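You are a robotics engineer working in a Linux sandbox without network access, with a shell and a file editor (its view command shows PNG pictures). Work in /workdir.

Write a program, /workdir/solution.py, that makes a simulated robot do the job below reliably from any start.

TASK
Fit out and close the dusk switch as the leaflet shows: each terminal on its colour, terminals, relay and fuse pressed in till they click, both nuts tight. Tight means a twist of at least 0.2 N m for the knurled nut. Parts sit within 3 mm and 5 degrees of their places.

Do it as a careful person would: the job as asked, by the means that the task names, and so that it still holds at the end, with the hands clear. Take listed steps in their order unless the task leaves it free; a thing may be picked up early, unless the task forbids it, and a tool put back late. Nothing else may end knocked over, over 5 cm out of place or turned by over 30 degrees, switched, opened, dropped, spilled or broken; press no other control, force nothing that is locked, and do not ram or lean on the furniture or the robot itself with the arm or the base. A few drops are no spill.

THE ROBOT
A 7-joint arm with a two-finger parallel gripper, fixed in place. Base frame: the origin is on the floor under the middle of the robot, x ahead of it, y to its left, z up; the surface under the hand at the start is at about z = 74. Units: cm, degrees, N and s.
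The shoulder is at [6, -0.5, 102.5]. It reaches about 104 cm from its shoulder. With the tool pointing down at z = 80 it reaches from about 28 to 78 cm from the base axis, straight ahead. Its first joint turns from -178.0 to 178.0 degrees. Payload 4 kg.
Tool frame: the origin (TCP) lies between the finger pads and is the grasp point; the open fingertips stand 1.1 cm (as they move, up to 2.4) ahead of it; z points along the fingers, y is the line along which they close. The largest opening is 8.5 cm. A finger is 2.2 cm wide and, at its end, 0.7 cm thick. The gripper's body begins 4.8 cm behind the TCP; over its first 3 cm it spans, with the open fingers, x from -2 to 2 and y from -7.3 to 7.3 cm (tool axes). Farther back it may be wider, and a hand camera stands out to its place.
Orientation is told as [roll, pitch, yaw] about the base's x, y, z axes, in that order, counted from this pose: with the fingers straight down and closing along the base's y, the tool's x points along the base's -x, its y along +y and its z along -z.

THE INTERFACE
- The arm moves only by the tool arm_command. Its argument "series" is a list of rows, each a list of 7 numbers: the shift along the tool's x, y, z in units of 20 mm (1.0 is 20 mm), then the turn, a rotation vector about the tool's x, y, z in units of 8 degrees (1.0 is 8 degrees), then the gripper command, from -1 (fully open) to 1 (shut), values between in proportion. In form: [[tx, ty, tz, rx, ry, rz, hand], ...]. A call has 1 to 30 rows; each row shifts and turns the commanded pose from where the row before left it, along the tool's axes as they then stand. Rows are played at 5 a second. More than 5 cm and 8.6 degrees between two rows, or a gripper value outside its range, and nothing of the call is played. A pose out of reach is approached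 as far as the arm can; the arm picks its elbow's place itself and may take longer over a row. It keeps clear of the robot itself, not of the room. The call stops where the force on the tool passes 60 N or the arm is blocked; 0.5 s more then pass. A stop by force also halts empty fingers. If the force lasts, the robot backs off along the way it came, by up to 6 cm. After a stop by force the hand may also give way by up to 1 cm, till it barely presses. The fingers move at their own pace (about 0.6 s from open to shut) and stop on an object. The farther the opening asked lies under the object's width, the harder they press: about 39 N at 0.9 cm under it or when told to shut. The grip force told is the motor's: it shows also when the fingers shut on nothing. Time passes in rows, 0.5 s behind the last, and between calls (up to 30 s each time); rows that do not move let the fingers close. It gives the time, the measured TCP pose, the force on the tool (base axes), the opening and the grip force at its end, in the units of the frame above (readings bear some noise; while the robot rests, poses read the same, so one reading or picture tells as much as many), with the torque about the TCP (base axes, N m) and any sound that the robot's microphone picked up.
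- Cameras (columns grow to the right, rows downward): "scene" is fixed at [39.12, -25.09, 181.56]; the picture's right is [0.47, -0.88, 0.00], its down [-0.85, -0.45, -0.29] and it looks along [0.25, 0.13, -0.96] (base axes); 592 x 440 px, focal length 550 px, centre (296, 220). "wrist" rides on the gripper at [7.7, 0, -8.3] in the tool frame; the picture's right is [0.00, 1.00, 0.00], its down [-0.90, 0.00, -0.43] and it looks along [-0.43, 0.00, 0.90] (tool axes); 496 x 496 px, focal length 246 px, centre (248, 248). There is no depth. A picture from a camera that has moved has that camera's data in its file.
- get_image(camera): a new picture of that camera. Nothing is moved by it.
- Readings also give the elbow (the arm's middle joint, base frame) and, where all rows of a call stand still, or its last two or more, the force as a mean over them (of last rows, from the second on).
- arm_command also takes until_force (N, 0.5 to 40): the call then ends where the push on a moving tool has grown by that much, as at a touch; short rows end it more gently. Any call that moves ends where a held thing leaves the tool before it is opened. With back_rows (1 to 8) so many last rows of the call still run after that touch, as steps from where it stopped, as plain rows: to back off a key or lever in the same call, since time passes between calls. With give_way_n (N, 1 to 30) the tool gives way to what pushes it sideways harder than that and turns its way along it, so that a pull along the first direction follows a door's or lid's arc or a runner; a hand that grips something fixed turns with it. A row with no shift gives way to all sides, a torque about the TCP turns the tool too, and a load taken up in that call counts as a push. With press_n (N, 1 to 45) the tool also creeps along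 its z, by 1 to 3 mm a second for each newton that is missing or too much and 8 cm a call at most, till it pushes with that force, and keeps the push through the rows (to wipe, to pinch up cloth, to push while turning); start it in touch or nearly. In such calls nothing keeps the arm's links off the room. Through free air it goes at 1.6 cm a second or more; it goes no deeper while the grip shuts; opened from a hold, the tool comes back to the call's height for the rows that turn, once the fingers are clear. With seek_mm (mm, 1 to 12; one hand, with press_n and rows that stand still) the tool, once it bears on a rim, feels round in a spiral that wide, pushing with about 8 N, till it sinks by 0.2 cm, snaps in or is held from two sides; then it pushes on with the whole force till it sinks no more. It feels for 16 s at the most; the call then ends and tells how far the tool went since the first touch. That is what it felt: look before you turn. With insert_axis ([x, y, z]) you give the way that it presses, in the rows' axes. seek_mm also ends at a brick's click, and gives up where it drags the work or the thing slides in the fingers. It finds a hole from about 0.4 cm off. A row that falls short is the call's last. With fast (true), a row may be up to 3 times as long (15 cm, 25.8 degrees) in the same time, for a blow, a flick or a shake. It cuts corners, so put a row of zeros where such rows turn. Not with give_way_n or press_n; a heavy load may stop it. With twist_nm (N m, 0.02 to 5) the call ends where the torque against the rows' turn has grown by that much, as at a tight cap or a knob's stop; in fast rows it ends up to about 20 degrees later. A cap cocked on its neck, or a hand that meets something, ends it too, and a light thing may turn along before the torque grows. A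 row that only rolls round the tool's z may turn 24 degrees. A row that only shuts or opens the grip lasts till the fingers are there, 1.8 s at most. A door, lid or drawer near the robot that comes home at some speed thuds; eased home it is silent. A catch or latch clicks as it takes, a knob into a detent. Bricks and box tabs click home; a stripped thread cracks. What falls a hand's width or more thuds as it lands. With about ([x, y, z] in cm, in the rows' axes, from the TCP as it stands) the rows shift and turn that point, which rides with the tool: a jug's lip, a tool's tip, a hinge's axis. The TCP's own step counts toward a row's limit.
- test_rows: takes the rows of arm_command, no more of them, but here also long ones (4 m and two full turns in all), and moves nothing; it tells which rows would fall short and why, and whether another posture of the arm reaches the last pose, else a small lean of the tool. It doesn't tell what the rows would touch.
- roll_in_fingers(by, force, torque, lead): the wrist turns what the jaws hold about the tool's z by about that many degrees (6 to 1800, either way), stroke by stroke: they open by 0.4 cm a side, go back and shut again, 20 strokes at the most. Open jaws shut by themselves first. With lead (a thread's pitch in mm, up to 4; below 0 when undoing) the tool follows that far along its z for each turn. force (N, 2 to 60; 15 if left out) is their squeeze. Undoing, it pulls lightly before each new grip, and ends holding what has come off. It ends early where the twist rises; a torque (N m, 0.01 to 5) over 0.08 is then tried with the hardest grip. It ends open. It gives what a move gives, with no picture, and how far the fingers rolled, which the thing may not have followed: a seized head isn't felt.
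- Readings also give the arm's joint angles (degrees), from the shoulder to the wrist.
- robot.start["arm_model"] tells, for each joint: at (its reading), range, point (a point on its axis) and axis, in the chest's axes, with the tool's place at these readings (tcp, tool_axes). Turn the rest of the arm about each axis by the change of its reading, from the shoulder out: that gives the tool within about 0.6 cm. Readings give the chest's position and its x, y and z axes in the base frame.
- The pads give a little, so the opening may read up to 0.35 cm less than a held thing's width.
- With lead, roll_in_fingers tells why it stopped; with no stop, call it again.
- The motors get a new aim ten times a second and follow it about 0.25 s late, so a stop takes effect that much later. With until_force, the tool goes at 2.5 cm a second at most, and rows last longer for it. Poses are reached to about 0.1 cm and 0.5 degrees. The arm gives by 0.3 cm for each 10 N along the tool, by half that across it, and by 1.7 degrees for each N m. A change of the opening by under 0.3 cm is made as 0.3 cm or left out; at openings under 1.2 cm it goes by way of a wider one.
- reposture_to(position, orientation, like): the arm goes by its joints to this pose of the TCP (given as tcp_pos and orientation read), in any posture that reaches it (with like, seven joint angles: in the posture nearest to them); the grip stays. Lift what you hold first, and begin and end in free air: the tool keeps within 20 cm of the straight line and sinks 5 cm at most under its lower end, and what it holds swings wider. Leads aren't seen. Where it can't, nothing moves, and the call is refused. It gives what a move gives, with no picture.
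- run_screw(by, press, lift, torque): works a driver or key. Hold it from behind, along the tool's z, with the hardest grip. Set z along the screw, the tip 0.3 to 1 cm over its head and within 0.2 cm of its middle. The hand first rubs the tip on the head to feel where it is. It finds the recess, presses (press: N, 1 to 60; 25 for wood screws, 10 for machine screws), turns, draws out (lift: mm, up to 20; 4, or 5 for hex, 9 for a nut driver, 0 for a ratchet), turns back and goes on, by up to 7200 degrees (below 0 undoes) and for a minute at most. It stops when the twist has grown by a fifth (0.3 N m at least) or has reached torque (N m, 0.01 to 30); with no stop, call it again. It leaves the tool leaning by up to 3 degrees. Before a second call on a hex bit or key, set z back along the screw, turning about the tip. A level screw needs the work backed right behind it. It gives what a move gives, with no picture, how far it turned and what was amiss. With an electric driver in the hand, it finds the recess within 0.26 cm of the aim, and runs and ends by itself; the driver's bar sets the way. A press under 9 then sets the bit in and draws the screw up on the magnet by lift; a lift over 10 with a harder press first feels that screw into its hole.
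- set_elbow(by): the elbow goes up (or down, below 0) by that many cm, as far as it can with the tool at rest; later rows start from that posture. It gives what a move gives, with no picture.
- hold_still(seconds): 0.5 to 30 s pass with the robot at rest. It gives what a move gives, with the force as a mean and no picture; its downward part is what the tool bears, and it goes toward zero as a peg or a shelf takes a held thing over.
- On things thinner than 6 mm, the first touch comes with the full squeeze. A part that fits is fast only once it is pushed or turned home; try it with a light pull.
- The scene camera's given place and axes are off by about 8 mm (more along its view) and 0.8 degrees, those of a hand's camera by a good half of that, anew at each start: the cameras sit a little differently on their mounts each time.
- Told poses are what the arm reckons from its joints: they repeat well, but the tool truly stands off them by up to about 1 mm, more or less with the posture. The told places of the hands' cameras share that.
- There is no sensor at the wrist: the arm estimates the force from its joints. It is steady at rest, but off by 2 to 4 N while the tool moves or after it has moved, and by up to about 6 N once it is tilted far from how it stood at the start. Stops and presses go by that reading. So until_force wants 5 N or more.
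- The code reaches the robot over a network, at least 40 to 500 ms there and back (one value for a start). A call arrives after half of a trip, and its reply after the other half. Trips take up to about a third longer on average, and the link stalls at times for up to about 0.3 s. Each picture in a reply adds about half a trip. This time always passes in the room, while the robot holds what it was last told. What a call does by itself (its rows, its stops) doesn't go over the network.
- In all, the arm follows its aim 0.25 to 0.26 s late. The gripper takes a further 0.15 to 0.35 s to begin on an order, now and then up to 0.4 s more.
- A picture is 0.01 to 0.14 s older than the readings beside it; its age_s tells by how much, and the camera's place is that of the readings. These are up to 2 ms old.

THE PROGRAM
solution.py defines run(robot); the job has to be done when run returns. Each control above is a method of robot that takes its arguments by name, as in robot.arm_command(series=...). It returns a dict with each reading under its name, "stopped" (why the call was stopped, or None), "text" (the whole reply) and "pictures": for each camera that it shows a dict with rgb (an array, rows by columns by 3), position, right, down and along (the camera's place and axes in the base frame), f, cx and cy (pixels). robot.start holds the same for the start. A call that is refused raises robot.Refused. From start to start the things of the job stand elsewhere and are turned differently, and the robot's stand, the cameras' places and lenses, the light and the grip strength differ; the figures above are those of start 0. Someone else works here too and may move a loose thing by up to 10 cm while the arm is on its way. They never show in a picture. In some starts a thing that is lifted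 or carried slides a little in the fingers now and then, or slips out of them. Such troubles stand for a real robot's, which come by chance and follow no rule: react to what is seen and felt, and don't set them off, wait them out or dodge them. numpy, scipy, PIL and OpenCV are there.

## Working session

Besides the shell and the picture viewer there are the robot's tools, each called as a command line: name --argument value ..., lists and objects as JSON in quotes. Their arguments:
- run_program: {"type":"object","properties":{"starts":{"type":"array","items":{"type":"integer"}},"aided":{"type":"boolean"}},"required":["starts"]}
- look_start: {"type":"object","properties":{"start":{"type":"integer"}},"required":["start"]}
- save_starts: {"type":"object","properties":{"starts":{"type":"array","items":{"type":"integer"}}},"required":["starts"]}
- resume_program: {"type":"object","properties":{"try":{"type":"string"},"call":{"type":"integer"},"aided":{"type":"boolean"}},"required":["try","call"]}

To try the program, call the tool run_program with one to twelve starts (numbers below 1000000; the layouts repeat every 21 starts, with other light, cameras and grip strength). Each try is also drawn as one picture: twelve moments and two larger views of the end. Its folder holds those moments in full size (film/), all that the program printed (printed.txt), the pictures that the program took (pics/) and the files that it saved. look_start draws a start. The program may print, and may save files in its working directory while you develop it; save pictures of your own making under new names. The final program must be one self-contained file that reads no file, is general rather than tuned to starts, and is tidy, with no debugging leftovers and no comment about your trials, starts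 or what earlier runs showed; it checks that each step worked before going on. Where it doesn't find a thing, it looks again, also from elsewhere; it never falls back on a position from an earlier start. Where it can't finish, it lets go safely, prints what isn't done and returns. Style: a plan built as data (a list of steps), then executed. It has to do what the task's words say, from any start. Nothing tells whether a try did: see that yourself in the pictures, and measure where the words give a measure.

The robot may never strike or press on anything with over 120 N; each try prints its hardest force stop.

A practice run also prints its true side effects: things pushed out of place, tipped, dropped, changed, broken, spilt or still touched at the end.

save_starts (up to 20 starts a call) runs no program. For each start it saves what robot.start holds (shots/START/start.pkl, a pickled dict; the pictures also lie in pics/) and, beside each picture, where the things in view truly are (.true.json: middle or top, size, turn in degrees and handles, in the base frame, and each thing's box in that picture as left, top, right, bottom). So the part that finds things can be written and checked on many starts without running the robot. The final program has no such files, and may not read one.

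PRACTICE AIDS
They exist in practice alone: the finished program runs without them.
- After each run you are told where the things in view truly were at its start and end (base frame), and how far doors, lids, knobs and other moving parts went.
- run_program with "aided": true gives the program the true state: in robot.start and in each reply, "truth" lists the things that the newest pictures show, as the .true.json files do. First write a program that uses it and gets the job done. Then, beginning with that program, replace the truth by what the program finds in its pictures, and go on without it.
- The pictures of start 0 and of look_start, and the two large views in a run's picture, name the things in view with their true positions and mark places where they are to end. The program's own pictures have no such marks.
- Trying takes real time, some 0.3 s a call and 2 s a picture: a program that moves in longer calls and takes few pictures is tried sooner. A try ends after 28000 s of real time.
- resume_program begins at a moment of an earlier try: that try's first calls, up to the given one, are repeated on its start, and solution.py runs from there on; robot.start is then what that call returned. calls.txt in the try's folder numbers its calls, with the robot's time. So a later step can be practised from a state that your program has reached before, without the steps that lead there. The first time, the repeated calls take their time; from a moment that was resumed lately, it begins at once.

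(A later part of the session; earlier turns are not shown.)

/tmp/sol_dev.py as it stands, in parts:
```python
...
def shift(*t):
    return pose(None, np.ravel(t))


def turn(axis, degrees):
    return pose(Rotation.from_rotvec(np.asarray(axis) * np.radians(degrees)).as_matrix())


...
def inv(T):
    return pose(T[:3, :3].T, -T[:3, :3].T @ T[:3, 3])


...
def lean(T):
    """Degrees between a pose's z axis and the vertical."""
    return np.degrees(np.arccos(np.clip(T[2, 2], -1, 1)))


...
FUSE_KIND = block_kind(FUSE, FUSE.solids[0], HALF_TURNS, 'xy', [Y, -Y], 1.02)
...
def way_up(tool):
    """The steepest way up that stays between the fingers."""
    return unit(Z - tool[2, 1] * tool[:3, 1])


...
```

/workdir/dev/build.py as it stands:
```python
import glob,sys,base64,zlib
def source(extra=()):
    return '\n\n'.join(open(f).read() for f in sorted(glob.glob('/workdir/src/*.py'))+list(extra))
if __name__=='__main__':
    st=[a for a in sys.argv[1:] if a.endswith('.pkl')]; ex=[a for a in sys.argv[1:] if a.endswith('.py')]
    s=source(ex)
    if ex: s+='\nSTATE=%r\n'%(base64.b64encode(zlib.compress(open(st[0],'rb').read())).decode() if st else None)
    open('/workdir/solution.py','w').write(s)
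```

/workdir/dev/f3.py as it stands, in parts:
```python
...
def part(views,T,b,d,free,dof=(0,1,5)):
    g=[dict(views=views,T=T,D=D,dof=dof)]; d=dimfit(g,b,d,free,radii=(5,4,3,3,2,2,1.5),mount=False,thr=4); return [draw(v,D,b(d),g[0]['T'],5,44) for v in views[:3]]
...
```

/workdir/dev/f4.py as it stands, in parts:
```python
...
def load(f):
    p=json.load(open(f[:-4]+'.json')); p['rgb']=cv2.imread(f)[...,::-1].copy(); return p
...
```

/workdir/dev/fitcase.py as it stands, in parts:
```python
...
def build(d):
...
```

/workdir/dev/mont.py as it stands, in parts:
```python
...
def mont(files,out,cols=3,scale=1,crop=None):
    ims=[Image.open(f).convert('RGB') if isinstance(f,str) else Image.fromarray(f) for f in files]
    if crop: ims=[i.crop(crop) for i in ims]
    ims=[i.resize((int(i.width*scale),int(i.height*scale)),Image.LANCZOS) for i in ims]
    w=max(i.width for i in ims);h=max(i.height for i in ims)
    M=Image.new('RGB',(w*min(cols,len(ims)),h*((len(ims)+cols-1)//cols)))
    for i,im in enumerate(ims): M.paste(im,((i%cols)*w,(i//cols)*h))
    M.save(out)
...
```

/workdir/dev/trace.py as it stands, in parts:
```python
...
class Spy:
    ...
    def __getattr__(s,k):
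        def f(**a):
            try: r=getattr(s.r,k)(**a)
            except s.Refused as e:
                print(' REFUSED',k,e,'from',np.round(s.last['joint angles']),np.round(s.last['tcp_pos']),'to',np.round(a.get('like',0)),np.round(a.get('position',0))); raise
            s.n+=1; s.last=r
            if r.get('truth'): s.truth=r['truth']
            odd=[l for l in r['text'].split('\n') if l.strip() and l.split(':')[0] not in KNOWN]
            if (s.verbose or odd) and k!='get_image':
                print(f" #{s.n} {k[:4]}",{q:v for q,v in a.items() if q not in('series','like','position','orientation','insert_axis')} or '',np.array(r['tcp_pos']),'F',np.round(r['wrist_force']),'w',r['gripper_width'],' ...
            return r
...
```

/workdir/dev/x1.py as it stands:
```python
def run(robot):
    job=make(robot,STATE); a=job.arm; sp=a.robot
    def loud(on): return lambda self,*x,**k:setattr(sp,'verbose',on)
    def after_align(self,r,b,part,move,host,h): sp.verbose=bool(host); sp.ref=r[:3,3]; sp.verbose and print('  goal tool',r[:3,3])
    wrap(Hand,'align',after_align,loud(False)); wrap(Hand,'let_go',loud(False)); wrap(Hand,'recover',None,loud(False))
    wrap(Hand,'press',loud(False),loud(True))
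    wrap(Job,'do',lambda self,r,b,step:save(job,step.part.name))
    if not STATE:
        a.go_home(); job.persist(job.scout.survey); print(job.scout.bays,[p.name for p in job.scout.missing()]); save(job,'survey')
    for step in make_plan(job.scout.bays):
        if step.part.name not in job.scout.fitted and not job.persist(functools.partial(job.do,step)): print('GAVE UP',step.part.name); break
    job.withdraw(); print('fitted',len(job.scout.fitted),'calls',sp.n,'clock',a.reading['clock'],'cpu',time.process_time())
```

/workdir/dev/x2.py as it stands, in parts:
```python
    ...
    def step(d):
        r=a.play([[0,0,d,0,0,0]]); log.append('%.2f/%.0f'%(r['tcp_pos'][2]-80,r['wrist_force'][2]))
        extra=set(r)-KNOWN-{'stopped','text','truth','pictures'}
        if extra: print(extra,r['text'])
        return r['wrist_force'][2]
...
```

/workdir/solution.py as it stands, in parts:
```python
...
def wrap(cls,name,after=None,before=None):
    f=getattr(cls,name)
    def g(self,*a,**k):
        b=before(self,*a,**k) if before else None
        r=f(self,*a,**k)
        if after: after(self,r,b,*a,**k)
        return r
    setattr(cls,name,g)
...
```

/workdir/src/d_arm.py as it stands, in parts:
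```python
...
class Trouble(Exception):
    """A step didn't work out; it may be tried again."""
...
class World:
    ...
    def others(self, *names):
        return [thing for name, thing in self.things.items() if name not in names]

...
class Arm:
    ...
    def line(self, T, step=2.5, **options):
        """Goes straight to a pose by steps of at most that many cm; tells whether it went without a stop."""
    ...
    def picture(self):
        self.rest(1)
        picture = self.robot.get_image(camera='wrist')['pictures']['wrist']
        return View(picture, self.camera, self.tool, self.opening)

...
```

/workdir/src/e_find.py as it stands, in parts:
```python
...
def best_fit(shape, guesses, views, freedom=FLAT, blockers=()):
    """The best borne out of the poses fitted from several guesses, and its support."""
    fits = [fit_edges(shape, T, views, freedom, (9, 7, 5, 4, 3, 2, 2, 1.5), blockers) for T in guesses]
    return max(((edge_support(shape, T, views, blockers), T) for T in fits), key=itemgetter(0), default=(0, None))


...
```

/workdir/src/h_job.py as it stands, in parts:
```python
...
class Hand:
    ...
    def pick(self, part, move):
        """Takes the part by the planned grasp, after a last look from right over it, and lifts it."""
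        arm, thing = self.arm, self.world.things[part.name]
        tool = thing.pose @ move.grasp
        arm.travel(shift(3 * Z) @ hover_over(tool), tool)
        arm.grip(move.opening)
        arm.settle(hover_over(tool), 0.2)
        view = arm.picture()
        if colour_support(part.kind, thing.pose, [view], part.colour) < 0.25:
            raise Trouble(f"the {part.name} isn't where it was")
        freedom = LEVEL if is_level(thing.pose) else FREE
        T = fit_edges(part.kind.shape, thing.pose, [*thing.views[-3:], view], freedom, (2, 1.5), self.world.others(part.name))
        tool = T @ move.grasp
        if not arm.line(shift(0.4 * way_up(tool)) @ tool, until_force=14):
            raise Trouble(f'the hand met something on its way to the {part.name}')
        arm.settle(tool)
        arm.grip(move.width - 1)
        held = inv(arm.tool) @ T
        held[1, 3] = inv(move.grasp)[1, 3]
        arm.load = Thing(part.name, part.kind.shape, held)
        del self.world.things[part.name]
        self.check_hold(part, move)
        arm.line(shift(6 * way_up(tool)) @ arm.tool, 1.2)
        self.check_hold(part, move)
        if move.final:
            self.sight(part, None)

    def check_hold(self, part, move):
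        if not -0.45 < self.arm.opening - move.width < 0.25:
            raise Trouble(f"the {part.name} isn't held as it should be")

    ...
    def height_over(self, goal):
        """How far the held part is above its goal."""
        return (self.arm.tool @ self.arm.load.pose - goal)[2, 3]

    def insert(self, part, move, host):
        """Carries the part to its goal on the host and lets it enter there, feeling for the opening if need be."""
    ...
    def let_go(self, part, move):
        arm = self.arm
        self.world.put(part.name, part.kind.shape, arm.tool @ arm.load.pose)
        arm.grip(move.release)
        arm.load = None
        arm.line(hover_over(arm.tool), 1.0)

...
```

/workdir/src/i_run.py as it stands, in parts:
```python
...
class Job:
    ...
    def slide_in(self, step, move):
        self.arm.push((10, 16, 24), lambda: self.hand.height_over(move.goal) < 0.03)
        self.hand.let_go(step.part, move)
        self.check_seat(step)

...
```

resume_program --try "014_start0" --call 320 --aided true

```text
start 0: the program ran to its end; ended at 1237 s after 318 calls; force stops 0; side effects: none; picture: runs/016_start0/film.png
truly, at the start (base frame, cm): dusk switch case middle [59.5, -12.5, 78.0], turned -118.0 degrees; slide-in grommet middle [62.0, -26.2, 75.2], turned -175.0 degrees; slide-in grommet middle [72.8, -29.3, 75.9], turned -15.0 degrees; sensor lid middle [72.8, -45.7, 77.6], turned 102.0 degrees; rail terminal middle [63.9, 22.9, 75.2], turned 89.0 degrees; rail terminal middle [73.4, 11.9, 75.5], turned -27.0 degrees; rail terminal middle [72.1, 7.4, 75.5], turned 88.0 degrees; plug-in relay middle [64.3, 17.7, 76.0], turned 46.0 degrees; plug-in fuse middle [58.7, 12.3, 76.5], turned -91.0 degrees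; knurled nut middle [49.1, -28.7, 75.1], turned -100.0 degrees; knurled nut middle [58.5, -33.9, 75.6], turned 85.0 degrees
truly, at the end (base frame, cm): dusk switch case middle [60.5, -17.5, 78.0], turned -137.0 degrees; slide-in grommet middle [62.4, -26.6, 75.2], turned -174.0 degrees; slide-in grommet middle [72.7, -29.5, 75.9], turned -14.0 degrees; sensor lid middle [72.9, -45.8, 77.6], turned 102.0 degrees; rail terminal middle [63.2, -14.9, 77.1], turned -136.0 degrees; rail terminal middle [62.0, -16.0, 77.1], turned -137.0 degrees; rail terminal middle [60.8, -17.2, 77.1], turned -137.0 degrees; plug-in relay middle [59.3, -20.6, 77.7], turned -136.0 degrees; plug-in fuse middle [45.3, -3.8, 76.9], turned -60.0 degrees; knurled nut middle [49.0, -28.8, 75.1], turned -102.0 degrees; knurled nut middle [58.5, -34.1, 75.6], turned 85.0 degrees; electrics board middle [50.7, -1.9, 75.5], turned -60.0 degrees

 #419 arm_  [ 59.38 -12.56  80.52] F [-0.  3. -0.] w 3.79 
 #420 arm_  [ 59.29 -12.67  84.81] F [-1.  2. -2.] w 3.79 
== yellow terminal #420 clock 749 cpu 6
#426 inspect relay m0.94/2 d[-0.06  0.04  0.04] lean90.0  true[ 0.12 -0.11 -0.06] tilt90
plan relay at[64.54 17.46 76.06] lean90 w2.6/3.8/3.8 tilt 30>60 goal[39.   23.54 76.38] lean0  1s
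#444 sight relay d[-0.04  0.    0.  ] ry0.2 e0.79 true[-0.02 -0.03  0.05] tilt1/0
#458 inspect relay m0.95/2 d[0.01 0.01 0.09] lean0.0  true[ 0.02 -0.01 -0.03] tilt0
plan relay at[38.98 23.51 76.43] lean0 w2.2/3.4/3.4 tilt 0>0 goal[ 59.38 -15.73  78.22] lean0 FINAL 0s
#471 sight relay d[-0.02  0.    0.  ] ry-2.0 e0.66 true[-0.01 -0.08 -0.04] tilt0/2
#475 sight relay d[-0.11 -0.01  0.35] ry1.4 e0.67 true[-0.04 -0.16  0.08] tilt1/1 host d[ 0.   -0.01 -0.01] 0.0
#481 sight relay d[ 0.01 -0.    0.  ] ry0.8 e0.70 true[-0.11 -0.14  0.13] tilt0/1 host d[-0.    0.01  0.01] 0.0
#487 sight relay d[-0.02  0.    0.  ] ry-0.1 e0.70 true[-0.01 -0.18  0.03] tilt0/0 host d[-0.01 -0.01 -0.01] -0.1
#493 sight relay d[-0.01  0.    0.  ] ry-0.0 e0.68 true[-0.09 -0.19  0.04] tilt1/0 host d[ 0.01  0.02 -0.  ] 0.0
  goal tool [ 59.28 -15.85  80.76]
 #498 arm_ {'until_force': 8} [ 59.32 -15.77  81.29] F [ 2.  3. -2.] w 2.2 stopped in row 10: the force on the tool changed by as much as was asked
 #499 arm_ {'press_n': 15} [ 59.33 -15.8   81.13] F [-3.  5. 15.] w 2.2 
 #500 arm_ {'press_n': 22} [ 59.33 -15.8   81.05] F [-5.  6. 22.] w 2.2 
 #501 arm_ {'press_n': 30} [ 59.38 -15.78  80.63] F [-6.  9. 31.] w 2.2 heard: snap
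 #502 arm_  [ 59.41 -15.8   80.6 ] F [ 0.  3. -1.] w 3.4 
 #503 arm_  [ 59.21 -15.87  84.35] F [-1.  2. -3.] w 3.4 
== relay #503 clock 880 cpu 8
#509 inspect fuse m1.09/2 d[-0.02  0.03 -0.06] lean0.0  true[ 0.04 -0.01  0.09] tilt0
plan fuse at[58.66 12.31 76.92] lean0 w2.9/4.1/4.1 tilt 0>0 goal[ 56.11 -13.98  77.91] lean0 FINAL 1s
#523 sight fuse d[-0.09 -0.   -0.  ] ry0.7 e0.58 true[-0.01 -0.03  0.1 ] tilt1/1
 #524 repo  [ 54.3  -12.02  92.71] F [ 1.  1. -0.] w 1.88 stopped: the held thing left the tool
Trouble: the arm didn't arrive: the held thing left the tool; the commanded pose is now the measured one
#614 inspect fuse m0.98/2 d[ 0.01 -0.02 -0.02] lean38.3  true[-0.06 -0.1  -0.01] tilt36
Trouble: there is no way to move the fuse
#634 inspect fuse m0.97/2 d[-0.01  0.02 -0.01] lean37.4  true[-0.04 -0.12  0.  ] tilt36
Trouble: there is no way to move the fuse
GAVE UP fuse
fitted 4 calls 637 clock 1236.8 cpu 46.808851373
```

```bash
cd /workdir; cat > dev/p.sh <<'EOF'
#!/bin/bash
# p.sh RUN [from-pattern] : compact log
f=$(ls -d /workdir/runs/$1*| head -1)/printed.txt
sed -n "/${2:-.}/,\$p" $f | sed -e 's/ it found no way there; nothing moved//; s/stopped in row [0-9]*: the force on the tool changed by as much as was asked/TOUCH/; s/; the commanded pose is now the meas[a-z ]*//; s/the tool went since the first touch/went/; s/  */ /g; s/\[ /[/g; s/ \]/]/g; s/ terminal/T/g' | cut -c1-${W:-200}
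EOF
chmod +x dev/p.sh; dev/p.sh 016 | head -120
```

```text
#326 inspect yellowT m1.14/2 d[0. -0.01 -0.02] lean90.0 true[0.03 -0.03 -0.03] tilt90
plan yellowT at[72.07 7.43 75.53] lean90 w3.0/4.2/4.2 tilt 0>0 goal[39. 23.54 74.6] lean90 2s
#339 sight yellowT d[-0.04 0.01 -0.] ry-0.3 e0.84 true[-0.03 -0.05 -0.02] tilt90/90
#352 inspect yellowT m1.11/2 d[-0.04 0.07 0.11] lean90.0 true[0.07 -0.1 -0.15] tilt90
plan yellowT at[39.03 23.6 74.75] lean90 w2.6/3.8/3.8 tilt 25>65 goal[39. 23.54 75.5] lean0 1s
 REFUSED reposture_to from [30. 29. 18. 127. -67. 35. -50.] [39. 23. 83.] to [-19. 53. -24. 102. -36. 71. 145.] [38. 21. 88.]
#367 sight yellowT d[0.08 0. 0.] ry0.7 e0.75 true[-0.03 0. -0.08] tilt0/0
#378 inspect yellowT m1.06/2 d[-0.02 0.04 -0.03] lean0.0 true[0.02 -0. -0.05] tilt0
plan yellowT at[38.98 23.6 75.55] lean0 w2.6/3.8/3.8 tilt 0>0 goal[59.61 -12.11 77.13] lean0 FINAL 1s
#392 sight yellowT d[-0.03 -0. -0.] ry-0.9 e0.80 true[0.09 -0.08 -0.08] tilt0/1
#396 sight yellowT d[-0.11 0. -0.] ry0.4 e0.40 true[-0.03 -0.21 -0.37] tilt1/1 host d[0.04 0.06 0.01] 0.0
#402 sight yellowT d[0.07 0.01 0.4] ry1.2 e0.79 true[-0.01 -0.15 -0.] tilt0/1 host d[0.01 -0. -0.] -0.0
#408 sight yellowT d[0.03 -0. 0.] ry0.4 e0.76 true[-0.04 -0.08 -0.03] tilt1/1 host d[-0. 0. -0.01] -0.0
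#411 sight yellowT d[-0.05 -0.01 -0.] ry0.4 e0.78 true[0.02 -0.2 0.08] tilt1/0 host d[0. 0.03 0.01] 0.0
 goal tool [59.32 -12.65 80.56]
 #416 arm_ {'until_force': 8} [59.32 -12.64 80.64] F [-1. 2. 3.] w 2.6 
 #417 arm_ {'press_n': 15} [59.34 -12.65 80.62] F [-5. 3. 15.] w 2.6 
 #418 arm_ {'press_n': 22} [59.37 -12.59 80.51] F [-5. 4. 21.] w 2.6 heard: snap
 #419 arm_ [59.38 -12.56 80.52] F [-0. 3. -0.] w 3.79 
 #420 arm_ [59.29 -12.67 84.81] F [-1. 2. -2.] w 3.79 
== yellowT #420 clock 749 cpu 6
#426 inspect relay m0.94/2 d[-0.06 0.04 0.04] lean90.0 true[0.12 -0.11 -0.06] tilt90
plan relay at[64.54 17.46 76.06] lean90 w2.6/3.8/3.8 tilt 30>60 goal[39. 23.54 76.38] lean0 1s
#444 sight relay d[-0.04 0. 0.] ry0.2 e0.79 true[-0.02 -0.03 0.05] tilt1/0
#458 inspect relay m0.95/2 d[0.01 0.01 0.09] lean0.0 true[0.02 -0.01 -0.03] tilt0
plan relay at[38.98 23.51 76.43] lean0 w2.2/3.4/3.4 tilt 0>0 goal[59.38 -15.73 78.22] lean0 FINAL 0s
#471 sight relay d[-0.02 0. 0.] ry-2.0 e0.66 true[-0.01 -0.08 -0.04] tilt0/2
#475 sight relay d[-0.11 -0.01 0.35] ry1.4 e0.67 true[-0.04 -0.16 0.08] tilt1/1 host d[0. -0.01 -0.01] 0.0
#481 sight relay d[0.01 -0. 0.] ry0.8 e0.70 true[-0.11 -0.14 0.13] tilt0/1 host d[-0. 0.01 0.01] 0.0
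#487 sight relay d[-0.02 0. 0.] ry-0.1 e0.70 true[-0.01 -0.18 0.03] tilt0/0 host d[-0.01 -0.01 -0.01] -0.1
#493 sight relay d[-0.01 0. 0.] ry-0.0 e0.68 true[-0.09 -0.19 0.04] tilt1/0 host d[0.01 0.02 -0.] 0.0
 goal tool [59.28 -15.85 80.76]
 #498 arm_ {'until_force': 8} [59.32 -15.77 81.29] F [2. 3. -2.] w 2.2 TOUCH
 #499 arm_ {'press_n': 15} [59.33 -15.8 81.13] F [-3. 5. 15.] w 2.2 
 #500 arm_ {'press_n': 22} [59.33 -15.8 81.05] F [-5. 6. 22.] w 2.2 
 #501 arm_ {'press_n': 30} [59.38 -15.78 80.63] F [-6. 9. 31.] w 2.2 heard: snap
 #502 arm_ [59.41 -15.8 80.6] F [0. 3. -1.] w 3.4 
 #503 arm_ [59.21 -15.87 84.35] F [-1. 2. -3.] w 3.4 
== relay #503 clock 880 cpu 8
#509 inspect fuse m1.09/2 d[-0.02 0.03 -0.06] lean0.0 true[0.04 -0.01 0.09] tilt0
plan fuse at[58.66 12.31 76.92] lean0 w2.9/4.1/4.1 tilt 0>0 goal[56.11 -13.98 77.91] lean0 FINAL 1s
#523 sight fuse d[-0.09 -0. -0.] ry0.7 e0.58 true[-0.01 -0.03 0.1] tilt1/1
 #524 repo [54.3 -12.02 92.71] F [1. 1. -0.] w 1.88 stopped: the held thing left the tool
Trouble: the arm didn't arrive: the held thing left the tool
#614 inspect fuse m0.98/2 d[0.01 -0.02 -0.02] lean38.3 true[-0.06 -0.1 -0.01] tilt36
Trouble: there is no way to move the fuse
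#634 inspect fuse m0.97/2 d[-0.01 0.02 -0.01] lean37.4 true[-0.04 -0.12 0.] tilt36
Trouble: there is no way to move the fuse
GAVE UP fuse
fitted 4 calls 637 clock 1236.8 cpu 46.808851373
```

```bash
cd /workdir && cat > dev/near.py <<'EOF'
# near.py RUN call1 call2 ... : montage of the wrist pictures taken at/after those call numbers
import sys,glob,json; from mont import mont
d=glob.glob('/workdir/runs/'+sys.argv[1]+'*')[0]; C=[l.split() for l in open(d+'/calls.txt') if l[0].isdigit()]
F=sorted(glob.glob(d+'/pics/*wrist.png'),key=lambda f:int(f.split('/')[-1].split('_')[0])); G=[int(c[0]) for c in C if c[3]=='get_image']
M=dict(zip(G[::-1],F[::-1])); out=[M[min(g for g in M if g>=int(a))] for a in sys.argv[2:]]; print(out)
mont(out,'/tmp/m.png',4,0.75 if len(out)>2 else 1.2,(0,0,496,410))
EOF
cd dev; python3 near.py 016 506 509 513 523 527 531 535 540
```

```text
['/workdir/runs/016_start0/pics/556_wrist.png', '/workdir/runs/016_start0/pics/560_wrist.png', '/workdir/runs/016_start0/pics/565_wrist.png', '/workdir/runs/016_start0/pics/574_wrist.png', '/workdir/runs/016_start0/pics/580_wrist.png', '/workdir/runs/016_start0/pics/584_wrist.png', '/workdir/runs/016_start0/pics/587_wrist.png', '/workdir/runs/016_start0/pics/593_wrist.png']
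```

View /tmp/m.png

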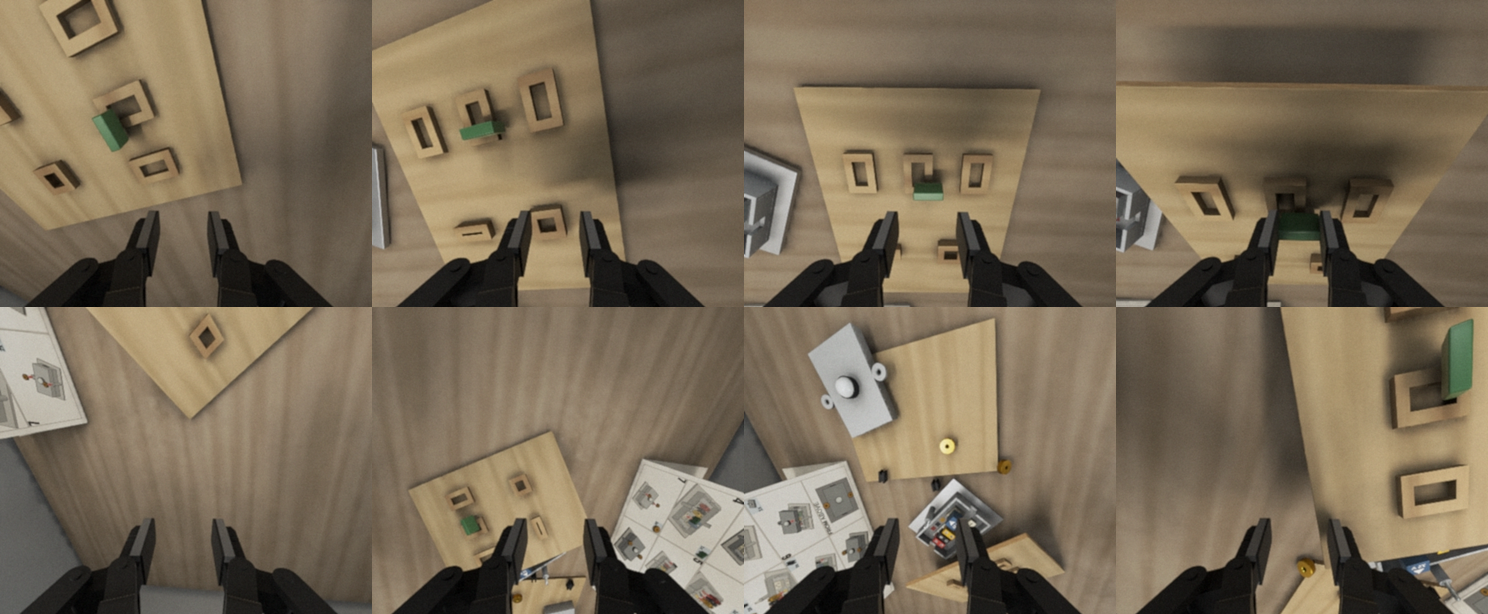

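```bash
cd /workdir && python3 - <<'EOF'
import sys; sys.path.insert(0,'dev'); from ed import *
sub('src/h_job.py','''        arm.line(shift(6 * way_up(tool)) @ arm.tool, 1.2)
''','''        if part.kind is FUSE_KIND and lean(T) < 60:
            self.work_loose(part, move)
        arm.line(shift(6 * way_up(tool)) @ tool, 1.2)
''','''    def check_hold(''','''    def work_loose(self, part, move):
        """Lifts the fuse a little and rocks it for as long as the board, whose walls its blades can pinch, hangs on it."""
        arm, board = self.arm, self.world.things['electrics board']
        gripped, foot = arm.tool, arm.tool @ arm.load.pose @ shift(0, 0, part.kind.shape.low[2] + 0.5)
        lifted = shift(1.6 * Z)
        arm.line(lifted @ gripped, 0.4)
        for _ in range(5):
            support, T = best_fit(board.shape, [board.pose], [arm.picture()], blockers=self.world.others(board.name))
            print('loose', support, (T - board.pose)[:3, 3])
            if support > 0.45:
                board.pose = T
                return
            for angle in (12, -12, 12, -12, 0):
                arm.line(lifted @ foot @ turn(X, angle) @ inv(foot) @ gripped)
        arm.line(gripped, 0.4, until_force=8)
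        self.let_go(part, move)
        raise Trouble(f'the {part.name} is stuck to the board')

    def check_hold(''')
EOF
python3 dev/build.py dev/trace.py dev/x1.py runs/016_start0/state_503.pkl && python3 -c "import solution"
```

```text
(no output)
```

resume_program --try "016_start0" --call 503 --aided true

```text
start 0: the program ran to its end; ended at 1741 s after 450 calls; force stops 0; side effects: none; picture: runs/017_start0/film.png
truly, at the start (base frame, cm): dusk switch case middle [59.5, -12.5, 78.0], turned -118.0 degrees; slide-in grommet middle [62.0, -26.2, 75.2], turned -175.0 degrees; slide-in grommet middle [72.8, -29.3, 75.9], turned -15.0 degrees; sensor lid middle [72.8, -45.7, 77.6], turned 102.0 degrees; rail terminal middle [63.9, 22.9, 75.2], turned 89.0 degrees; rail terminal middle [73.4, 11.9, 75.5], turned -27.0 degrees; rail terminal middle [72.1, 7.4, 75.5], turned 88.0 degrees; plug-in relay middle [64.3, 17.7, 76.0], turned 46.0 degrees; plug-in fuse middle [58.7, 12.3, 76.5], turned -91.0 degrees; knurled nut middle [49.1, -28.7, 75.1], turned -100.0 degrees; knurled nut middle [58.5, -33.9, 75.6], turned 85.0 degrees
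truly, at the end (base frame, cm): dusk switch case middle [59.5, -12.5, 78.0], turned -118.0 degrees; slide-in grommet middle [62.7, -6.5, 77.0], turned -118.0 degrees; slide-in grommet middle [56.3, -18.5, 77.0], turned 62.0 degrees; sensor lid middle [33.1, -21.4, 76.7], turned -123.0 degrees; rail terminal middle [61.2, -9.1, 77.1], turned -118.0 degrees; rail terminal middle [60.5, -10.6, 77.1], turned -118.0 degrees; rail terminal middle [46.8, 16.1, 74.6], turned 55.0 degrees; plug-in relay middle [59.4, -15.9, 77.7], turned -118.0 degrees; plug-in fuse middle [56.1, -14.1, 77.4], turned -118.0 degrees; knurled nut middle [49.1, -28.7, 75.1], turned -100.0 degrees; knurled nut middle [58.5, -33.9, 75.6], turned 85.0 degrees; closing board middle [64.0, -39.0, 74.4], turned -90.0 degrees
0
plan second grommet at[38.94 23.78 75.29] lean90 w1.3/2.5/2.5 tilt 35>55 goal[39.   23.63 74.98] lean0  1s
#781 sight second grommet d[-0.04 -0.01 -0.  ] ry0.5 e0.51 true[ 0.04  0.07 -0.07] tilt0/0
#795 inspect second grommet m0.99/2 d[-0.04  0.05 -0.01] lean0.0  true[ 0.02 -0.07 -0.03] tilt0
plan second grommet at[38.98 23.67 75.03] lean0 w1.3/2.5/1.9 tilt 0>0 goal[62.66 -6.4  76.98] lean0 FINAL 1s
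#807 sight second grommet d[-0.02  0.02  0.  ] ry-0.5 e0.69 true[ 0.01 -0.   -0.06] tilt1/1
#811 sight second grommet d[-0.03  0.   -0.  ] ry0.1 e0.51 true[-0.02 -0.03 -0.04] tilt1/0 host d[-0.03 -0.04 -0.02] 0.0
#817 sight second grommet d[-0.02  0.02 -0.  ] ry0.2 e0.42 true[-0.   -0.07 -0.02] tilt0/0 host d[0.01 0.   0.02] 0.0
  goal tool [62.58 -6.45 78.66]
 #821 arm_ {'until_force': 8} [62.6  -6.44 78.71] F [0. 2. 1.] w 1.25 
 #822 arm_ {'press_n': 10} [62.6  -6.44 78.7 ] F [-2.  3. 10.] w 1.25 
 #823 arm_ {'press_n': 16} [62.63 -6.44 78.7 ] F [-3.  2. 16.] w 1.25 
 #824 arm_ {'press_n': 24} [62.66 -6.42 78.69] F [-6.  3. 24.] w 1.25 
 #825 arm_  [62.77 -6.46 78.69] F [0. 3. 1.] w 1.92 
 #826 arm_  [62.55 -6.44 82.69] F [ 2.  3. -1.] w 1.92 
#833 inspect second grommet m0.82/2 d[-0.02 -0.02 -0.06] lean0.0 incase[-6.84  0.07  2.92] yaw-179.3 true[-0.01 -0.07  0.05] tilt0
== second grommet #833 clock 1458 cpu 18
#839 inspect lid m1.13/2 d[-0.03  0.02  0.01] lean0.0  true[-0.03 -0.1   0.04] tilt0
plan lid at[ 72.83 -45.6   74.86] lean0 w2.9/4.1/4.1 tilt 30>30 goal[33.   23.63 74.  ] lean0  0s
Trouble: the lid isn't held as it should be
 #851 arm_  [ 71.86 -45.01  88.04] F [-0.  5. -2.] w 1.92 stopped in row 8: the held thing left the tool
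#856 sight lid d[ 0.  0. -0.] ry-0.0 e0.04 true[23.3   2.85 -1.58] tilt0/0
#882 inspect lid m1.12/2 d[-0.04  0.    0.09] lean0.0  true[-0.02 -0.02  0.04] tilt0
#888 inspect lid m1.13/2 d[-0.   -0.   -0.01] lean0.0  true[-0.02 -0.02  0.05] tilt0
plan lid at[ 72.82 -45.68  74.85] lean0 w2.9/4.1/4.1 tilt 30>30 goal[33.   23.63 74.  ] lean0  0s
Trouble: the lid isn't held as it should be
#903 sight lid d[ 0.01 -0.05  0.01] ry0.3 e0.86 true[ 0.01 -0.07  0.12] tilt0/0
#929 inspect lid m1.07/2 d[0.11 0.11 0.01] lean0.0  true[-0.   -0.08  0.02] tilt0
plan lid at[ 33.1  -21.32  73.98] lean0 w2.9/4.1/4.1 tilt 0>0 goal[ 59.44 -12.44  78.02] lean0 FINAL 0s
Trouble: the lid isn't held as it should be
GAVE UP lid
#944 sight lid d[-0.07 -0.01 -0.02] ry0.1 e0.70 true[0.07 0.02 0.11] tilt0/0
fitted 7 calls 953 clock 1741.3 cpu 21.664639832
```

```bash
cd /workdir; dev/p.sh 017 | head -90
```

```text
#515 inspect fuse m1.01/4 d[0.5 0.06 0.03] lean0.0 true[0.02 -0.04 0.] tilt0
plan fuse at[59.18 12.34 77.01] lean0 w2.9/4.1/4.1 tilt 0>0 goal[56.11 -13.98 77.91] lean0 FINAL 1s
 #524 arm_ [59.81 12.36 81.11] F [-1. 2. -1.] w 1.88 stopped in row 4: the held thing left the tool
loose 0.5922231424399148 [0.13 0.01 0.]
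Trouble: the fuse isn't held as it should be
#557 inspect fuse m0.96/2 d[-0.02 -0.02 0.] lean2.4 true[0.05 -0.01 -0.06] tilt4
plan fuse at[58.93 12.32 77.07] lean2 w2.9/4.1/4.1 tilt 2>0 goal[56.11 -13.98 77.91] lean0 FINAL 1s
loose 0.8655447502742295 [0.23 0.02 0.]
#574 sight fuse d[-0.03 0.01 0.] ry-1.8 e0.84 true[-0.05 -0.09 -0.06] tilt4/4
#579 sight fuse d[0.03 0. 0.] ry-0.1 e0.71 true[-0. -0.05 -0.05] tilt1/0 host d[0. -0.08 -0.] 0.1
#585 sight fuse d[-0.01 0.01 0.] ry-1.7 e0.81 true[-0.04 -0.04 -0.09] tilt0/2 host d[0.02 -0.02 -0.] -0.1
#591 sight fuse d[0.03 0.01 0.] ry-1.1 e0.70 true[-0. -0.07 -0.07] tilt2/1 host d[-0.01 0.03 -0.] 0.0
#597 sight fuse d[-0.02 -0. -0.] ry-0.2 e0.71 true[-0.1 -0.06 -0.01] tilt3/0 host d[0.01 -0.02 0.01] 0.0
 goal tool [55.74 -13.88 80.48]
 #602 arm_ {'until_force': 8} [55.75 -13.85 81.52] F [0. 2. 1.] w 2.93 TOUCH
 #603 arm_ {'press_n': 12, 'seek_mm': 3} [55.92 -13.89 80.87] F [0. 2. 0.] w 2.93 went: [0.11, -0.07, -0.63] / stopped in row 2: it sank and bears again, or is held from two sides
 #604 arm_ {'press_n': 15} [55.89 -13.89 80.52] F [-5. 3. 15.] w 2.93 heard: snap
 #605 arm_ [55.88 -13.88 80.51] F [-0. 4. 1.] w 4.07 
 #606 arm_ [56.04 -13.96 85.27] F [-0. 3. -2.] w 4.07 
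== fuse #606 clock 1068 cpu 6
#612 inspect first grommet m0.96/2 d[0.07 -0.03 0.06] lean0.0 true[-0.04 -0.1 -0.06] tilt0
plan first grommet at[72.84 -29.2 75.96] lean0 w2.4/3.6/3.6 tilt 5>5 goal[39. 23.63 74.98] lean0 1s
 #625 repo [73.5 -15.98 83.15] F [2. 4. -1.] w 1.4 stopped: the held thing left the tool
Trouble: the arm didn't arrive: the held thing left the tool
#655 inspect first grommet m1.01/2 d[-0. -0.02 -0.03] lean0.0 true[-0.03 -0.07 -0.01] tilt0
plan first grommet at[74.03 -18.03 75.01] lean0 w1.3/2.5/1.9 tilt 0>0 goal[56.29 -18.45 76.97] lean0 FINAL 1s
#669 sight first grommet d[-0.06 0.01 -0.] ry-0.2 e0.60 true[-0.01 -0.09 -0.08] tilt0/0
#674 sight first grommet d[-0.02 -0.03 0.] ry-0.4 e0.50 true[0.1 -0.06 -0.02] tilt0/0 host d[-0.04 0.04 -0.01] 0.0
#680 sight first grommet d[0.08 0.01 0.] ry-0.6 e0.57 true[0.01 -0.1 -0.03] tilt0/1 host d[0.03 -0.01 0.] -0.0
#686 sight first grommet d[-0.06 -0.03 -0.] ry-0.2 e0.59 true[0.1 -0.08 -0.01] tilt1/0 host d[-0.02 0.03 0.01] 0.0
#692 sight first grommet d[-0.01 0.02 0.] ry-0.2 e0.59 true[0.1 -0.13 -0.08] tilt1/0 host d[-0.01 -0.02 0.] -0.0
 goal tool [56.28 -18.45 78.73]
 #697 arm_ {'until_force': 8} [56.28 -18.46 80.15] F [0. 3. 0.] w 1.25 TOUCH
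 #698 arm_ {'press_n': 10} [56.28 -18.44 78.96] F [-2. 2. 4.] w 1.25 
 #699 arm_ {'press_n': 16} [56.3 -18.45 78.77] F [-7. 5. 15.] w 1.25 
 #700 arm_ {'press_n': 24} [56.3 -18.45 78.77] F [-10. 6. 24.] w 1.25 
 #701 arm_ [56.3 -18.46 78.77] F [0. 4. 1.] w 1.92 
 #702 arm_ [56.34 -18.42 83.14] F [-1. 2. -2.] w 1.92 
#709 inspect first grommet m0.94/2 d[0.06 -0.06 0.02] lean0.0 incase[6.82 0.09 3.] yaw0.4 true[-0.03 -0.04 -0.03] tilt0
== first grommet #709 clock 1248 cpu 12
#716 inspect second grommet m0.90/2 d[0.05 -0.02 -0.01] lean90.0 true[-0.06 -0.06 -0.01] tilt90
plan second grommet at[62.06 -26.14 75.21] lean90 w1.3/2.5/2.5 tilt 0>0 goal[39. 23.63 75.2] lean90 1s
#731 sight second grommet d[-0.04 -0.01 -0.] ry-0.3 e0.36 true[0.02 -0.07 0.01] tilt90/90
#744 inspect second grommet m0.98/2 d[-0.02 -0.03 -0.01] lean90.0 true[0.09 -0.01 -0.03] tilt90
plan second grommet at[38.91 23.71 75.23] lean90 w1.3/2.5/2.5 tilt 50>40 goal[39. 23.63 74.98] lean0 1s
Trouble: there is no free way for the arm
#764 inspect second grommet m0.97/2 d[0.03 0.07 0.07] lean90.0 true[0.06 -0.08 -0.09] tilt90
plan second grommet at[38.94 23.78 75.29] lean90 w1.3/2.5/2.5 tilt 35>55 goal[39. 23.63 74.98] lean0 1s
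#781 sight second grommet d[-0.04 -0.01 -0.] ry0.5 e0.51 true[0.04 0.07 -0.07] tilt0/0
#795 inspect second grommet m0.99/2 d[-0.04 0.05 -0.01] lean0.0 true[0.02 -0.07 -0.03] tilt0
plan second grommet at[38.98 23.67 75.03] lean0 w1.3/2.5/1.9 tilt 0>0 goal[62.66 -6.4 76.98] lean0 FINAL 1s
#807 sight second grommet d[-0.02 0.02 0.] ry-0.5 e0.69 true[0.01 -0. -0.06] tilt1/1
#811 sight second grommet d[-0.03 0. -0.] ry0.1 e0.51 true[-0.02 -0.03 -0.04] tilt1/0 host d[-0.03 -0.04 -0.02] 0.0
#817 sight second grommet d[-0.02 0.02 -0.] ry0.2 e0.42 true[-0. -0.07 -0.02] tilt0/0 host d[0.01 0. 0.02] 0.0
 goal tool [62.58 -6.45 78.66]
 #821 arm_ {'until_force': 8} [62.6 -6.44 78.71] F [0. 2. 1.] w 1.25 
 #822 arm_ {'press_n': 10} [62.6 -6.44 78.7] F [-2. 3. 10.] w 1.25 
 #823 arm_ {'press_n': 16} [62.63 -6.44 78.7] F [-3. 2. 16.] w 1.25 
 #824 arm_ {'press_n': 24} [62.66 -6.42 78.69] F [-6. 3. 24.] w 1.25 
 #825 arm_ [62.77 -6.46 78.69] F [0. 3. 1.] w 1.92 
 #826 arm_ [62.55 -6.44 82.69] F [2. 3. -1.] w 1.92 
#833 inspect second grommet m0.82/2 d[-0.02 -0.02 -0.06] lean0.0 incase[-6.84 0.07 2.92] yaw-179.3 true[-0.01 -0.07 0.05] tilt0
== second grommet #833 clock 1458 cpu 18
#839 inspect lid m1.13/2 d[-0.03 0.02 0.01] lean0.0 true[-0.03 -0.1 0.04] tilt0
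plan lid at[72.83 -45.6 74.86] lean0 w2.9/4.1/4.1 tilt 30>30 goal[33. 23.63 74.] lean0 0s
Trouble: the lid isn't held as it should be
 #851 arm_ [71.86 -45.01 88.04] F [-0. 5. -2.] w 1.92 stopped in row 8: the held thing left the tool
#856 sight lid d[0. 0. -0.] ry-0.0 e0.04 true[23.3 2.85 -1.58] tilt0/0
#882 inspect lid m1.12/2 d[-0.04 0. 0.09] lean0.0 true[-0.02 -0.02 0.04] tilt0
#888 inspect lid m1.13/2 d[-0. -0. -0.01] lean0.0 true[-0.02 -0.02 0.05] tilt0
plan lid at[72.82 -45.68 74.85] lean0 w2.9/4.1/4.1 tilt 30>30 goal[33. 23.63 74.] lean0 0s
Trouble: the lid isn't held as it should be
#903 sight lid d[0.01 -0.05 0.01] ry0.3 e0.86 true[0.01 -0.07 0.12] tilt0/0
#929 inspect lid m1.07/2 d[0.11 0.11 0.01] lean0.0 true[-0. -0.08 0.02] tilt0
plan lid at[33.1 -21.32 73.98] lean0 w2.9/4.1/4.1 tilt 0>0 goal[59.44 -12.44 78.02] lean0 FINAL 0s
Trouble: the lid isn't held as it should be
GAVE UP lid
#944 sight lid d[-0.07 -0.01 -0.02] ry0.1 e0.70 true[0.07 0.02 0.11] tilt0/0
fitted 7 calls 953 clock 1741.3 cpu 21.664639832
```

```bash
cd /workdir && python3 - <<'EOF'
import sys; sys.path.insert(0,'dev'); from ed import *
sub('src/h_job.py',"            print('loose', support, (T - board.pose)[:3, 3])\n","")
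sub('src/i_run.py',"height_over(move.goal) < 0.03","height_over(move.goal) < 0.12")
sub('dev/x1.py',"        if step.part.name not in job.scout.fitted and","        if (not ONLY or step.part.name.split()[-1] in ONLY) and step.part.name not in job.scout.fitted and",
"    wrap(Job,'do'","    def ch(self,part,move):\n        if not -.15<a.opening-move.width<.15: print('  hold',a.opening,move.width,a.reading['finger_force'])\n    wrap(Hand,'check_hold',None,ch)\n    wrap(Job,'do'")
sub('dev/build.py',"    open('/workdir/solution.py'","    if ex: s+='ONLY=%r\\n'%[a for a in sys.argv[1:] if '.' not in a]\n    open('/workdir/solution.py'")
EOF
cd dev; python3 near.py 017 836 839 843 903 929 933 944
```

```text
['/workdir/runs/017_start0/pics/896_wrist.png', '/workdir/runs/017_start0/pics/899_wrist.png', '/workdir/runs/017_start0/pics/904_wrist.png', '/workdir/runs/017_start0/pics/964_wrist.png', '/workdir/runs/017_start0/pics/992_wrist.png', '/workdir/runs/017_start0/pics/997_wrist.png', '/workdir/runs/017_start0/pics/1007_wrist.png']
```

View /tmp/m.png

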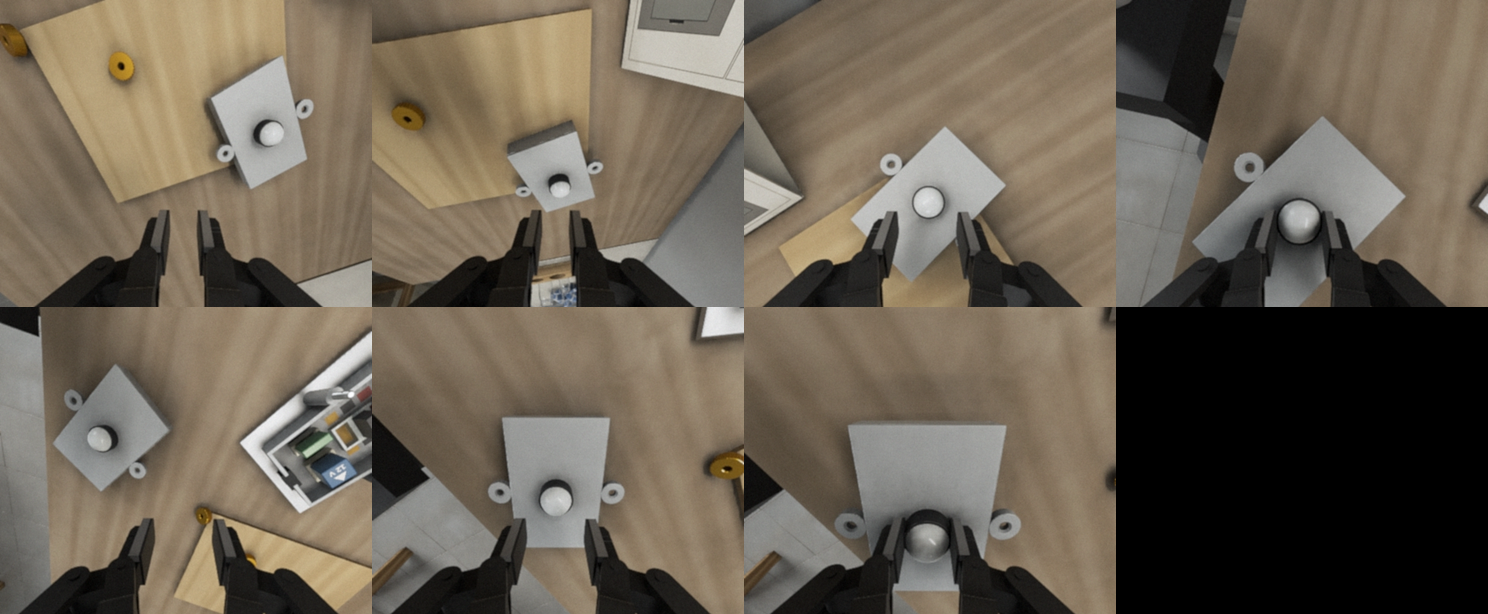

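```bash
cd /workdir && python3 - <<'EOF'
import sys; sys.path.insert(0,'dev'); from ed import *
sub('src/h_job.py',"if not -0.45 < self.arm.opening - move.width < 0.25:","if not -0.45 < self.arm.opening - move.width < 0.45:")
sub('dev/x1.py',"    wrap(Job,'do'","    wrap(Job,'screw_on',None,loud(True))\n    wrap(Job,'do'")
sub('dev/trace.py',"' / '.join(o[:130] for o in odd)","' / '.join(o[:170] for o in odd)")
EOF
python3 dev/build.py dev/trace.py dev/x1.py runs/007_start0/state_131.pkl lid nut && python3 -c "import solution"
```

```text
(no output)
```

resume_program --try "007_start0" --call 131 --aided true

```text
start 0: the program ran to its end; ended at 1099 s after 230 calls; force stops 0; side effects: none; picture: runs/018_start0/film.png
truly, at the start (base frame, cm): dusk switch case middle [59.5, -12.5, 78.0], turned -118.0 degrees; slide-in grommet middle [62.0, -26.2, 75.2], turned -175.0 degrees; slide-in grommet middle [72.8, -29.3, 75.9], turned -15.0 degrees; sensor lid middle [72.8, -45.7, 77.6], turned 102.0 degrees; rail terminal middle [63.9, 22.9, 75.2], turned 89.0 degrees; rail terminal middle [73.4, 11.9, 75.5], turned -27.0 degrees; rail terminal middle [72.1, 7.4, 75.5], turned 88.0 degrees; plug-in relay middle [64.3, 17.7, 76.0], turned 46.0 degrees; plug-in fuse middle [58.7, 12.3, 76.5], turned -91.0 degrees; knurled nut middle [49.1, -28.7, 75.1], turned -100.0 degrees; knurled nut middle [58.5, -33.9, 75.6], turned 85.0 degrees
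truly, at the end (base frame, cm): dusk switch case middle [59.4, -12.5, 78.0], turned -118.0 degrees; slide-in grommet middle [62.0, -26.2, 75.2], turned -175.0 degrees; slide-in grommet middle [72.8, -29.3, 75.9], turned -15.0 degrees; sensor lid middle [59.5, -12.5, 80.7], turned 62.0 degrees; rail terminal middle [63.9, 22.9, 75.2], turned 89.0 degrees; rail terminal middle [73.4, 11.9, 75.5], turned -27.0 degrees; rail terminal middle [72.1, 7.4, 75.5], turned 88.0 degrees; plug-in relay middle [64.3, 17.7, 76.0], turned 46.0 degrees; plug-in fuse middle [58.7, 12.3, 76.5], turned -91.0 degrees; knurled nut middle [64.4, -15.2, 81.5], turned -134.0 degrees; knurled nut middle [54.5, -9.9, 81.5], turned 145.0 degrees; electrics board middle [63.5, 11.1, 75.0], turned -91.0 degrees
5 / stopped: the twist at the wrist rose to the torque asked for
 #290 roll {'by': 1800, 'force': 15, 'torque': 0.35, 'lead': 1.0} [ 64.46 -15.17  83.91] F [ 2.  2. -1.] w 3.84 fingers rolled: 1.0 / strokes: 2 / stopped: the twist at the wrist rose to the torque asked for
 #291 arm_  [ 64.46 -15.17  83.91] F [ 2.  2. -1.] w 3.84 
 #292 arm_  [ 64.5  -15.16  89.45] F [ 0.  2. -1.] w 3.84 
#299 inspect first nut m0.92/2 d[-0.04  0.07 -0.18] lean0.0 incase[-0.03  5.64  7.73] yaw-47.8 true[-0.01 -0.12 -0.04] tilt0
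== first nut #299 clock 807 cpu 6
#306 inspect second nut m1.11/2 d[-0.03  0.03 -0.01] lean0.0  true[-0.01 -0.11 -0.04] tilt0
plan second nut at[ 58.51 -33.79  75.89] lean0 w2.6/3.8/3.8 tilt 0>0 goal[54.48 -9.83 81.81] lean0 FINAL 0s
#320 sight second nut d[-0.05 -0.   -0.  ] ry0.2 e0.69 true[ 0.08 -0.09  0.02] tilt0/0
#325 sight second nut d[ 0.08 -0.01  0.  ] ry0.2 e0.76 true[ 0.05 -0.04 -0.03] tilt0/0 host d[-0.02 -0.06  0.01] -0.3
#331 sight second nut d[0.   0.01 0.  ] ry0.3 e0.77 true[ 0.04 -0.1   0.04] tilt0/1 host d[ 0.02 -0.02  0.  ] 0.0
#335 sight second nut d[-0.02 -0.   -0.  ] ry-0.1 e0.76 true[ 0.01 -0.07  0.  ] tilt1/0 host d[0.   0.02 0.01] 0.0
#341 sight second nut d[ 0.01 -0.01  0.  ] ry0.1 e0.78 true[ 0.08 -0.07  0.06] tilt1/0 host d[-0.02  0.01  0.01] -0.0
  goal tool [54.47 -9.91 83.66]
 #346 arm_ {'until_force': 8} [54.48 -9.87 84.21] F [0. 1. 1.] w 2.56 stopped in row 13: the force on the tool changed by as much as was asked
 #347 roll {'by': 1800, 'force': 15, 'torque': 0.35, 'lead': 1.0} [54.49 -9.88 83.89] F [ 1.  3. -1.] w 3.84 fingers rolled: 1000.0 / strokes: 6
 #348 roll {'by': 1800, 'force': 15, 'torque': 0.35, 'lead': 1.0} [54.49 -9.91 83.77] F [-0.  2. -1.] w 3.84 fingers rolled: 720.0 / strokes: 5
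 #349 roll {'by': 1800, 'force': 15, 'torque': 0.35, 'lead': 1.0} [54.42 -9.9  83.63] F [ 1.  3. -2.] w 3.84 fingers rolled: 459.0 / strokes: 7 / stopped: the twist at the wrist rose to the torque asked for
 #350 roll {'by': 1800, 'force': 15, 'torque': 0.35, 'lead': 1.0} [54.4  -9.89 83.62] F [ 1.  3. -2.] w 3.84 fingers rolled: 1.0 / strokes: 2 / stopped: the twist at the wrist rose to the torque asked for
 #351 arm_  [54.4  -9.89 83.62] F [ 1.  3. -2.] w 3.84 
 #352 arm_  [54.41 -9.85 89.16] F [-1.  3. -2.] w 3.84 
#358 inspect second nut m0.96/2 d[ 0.07  0.1  -0.09] lean0.0 incase[-0.02 -5.63  7.62] yaw153.8 true[ 0.05 -0.08  0.04] tilt0
== second nut #358 clock 1093 cpu 8
fitted 3 calls 361 clock 1099.0 cpu 7.573380739
```

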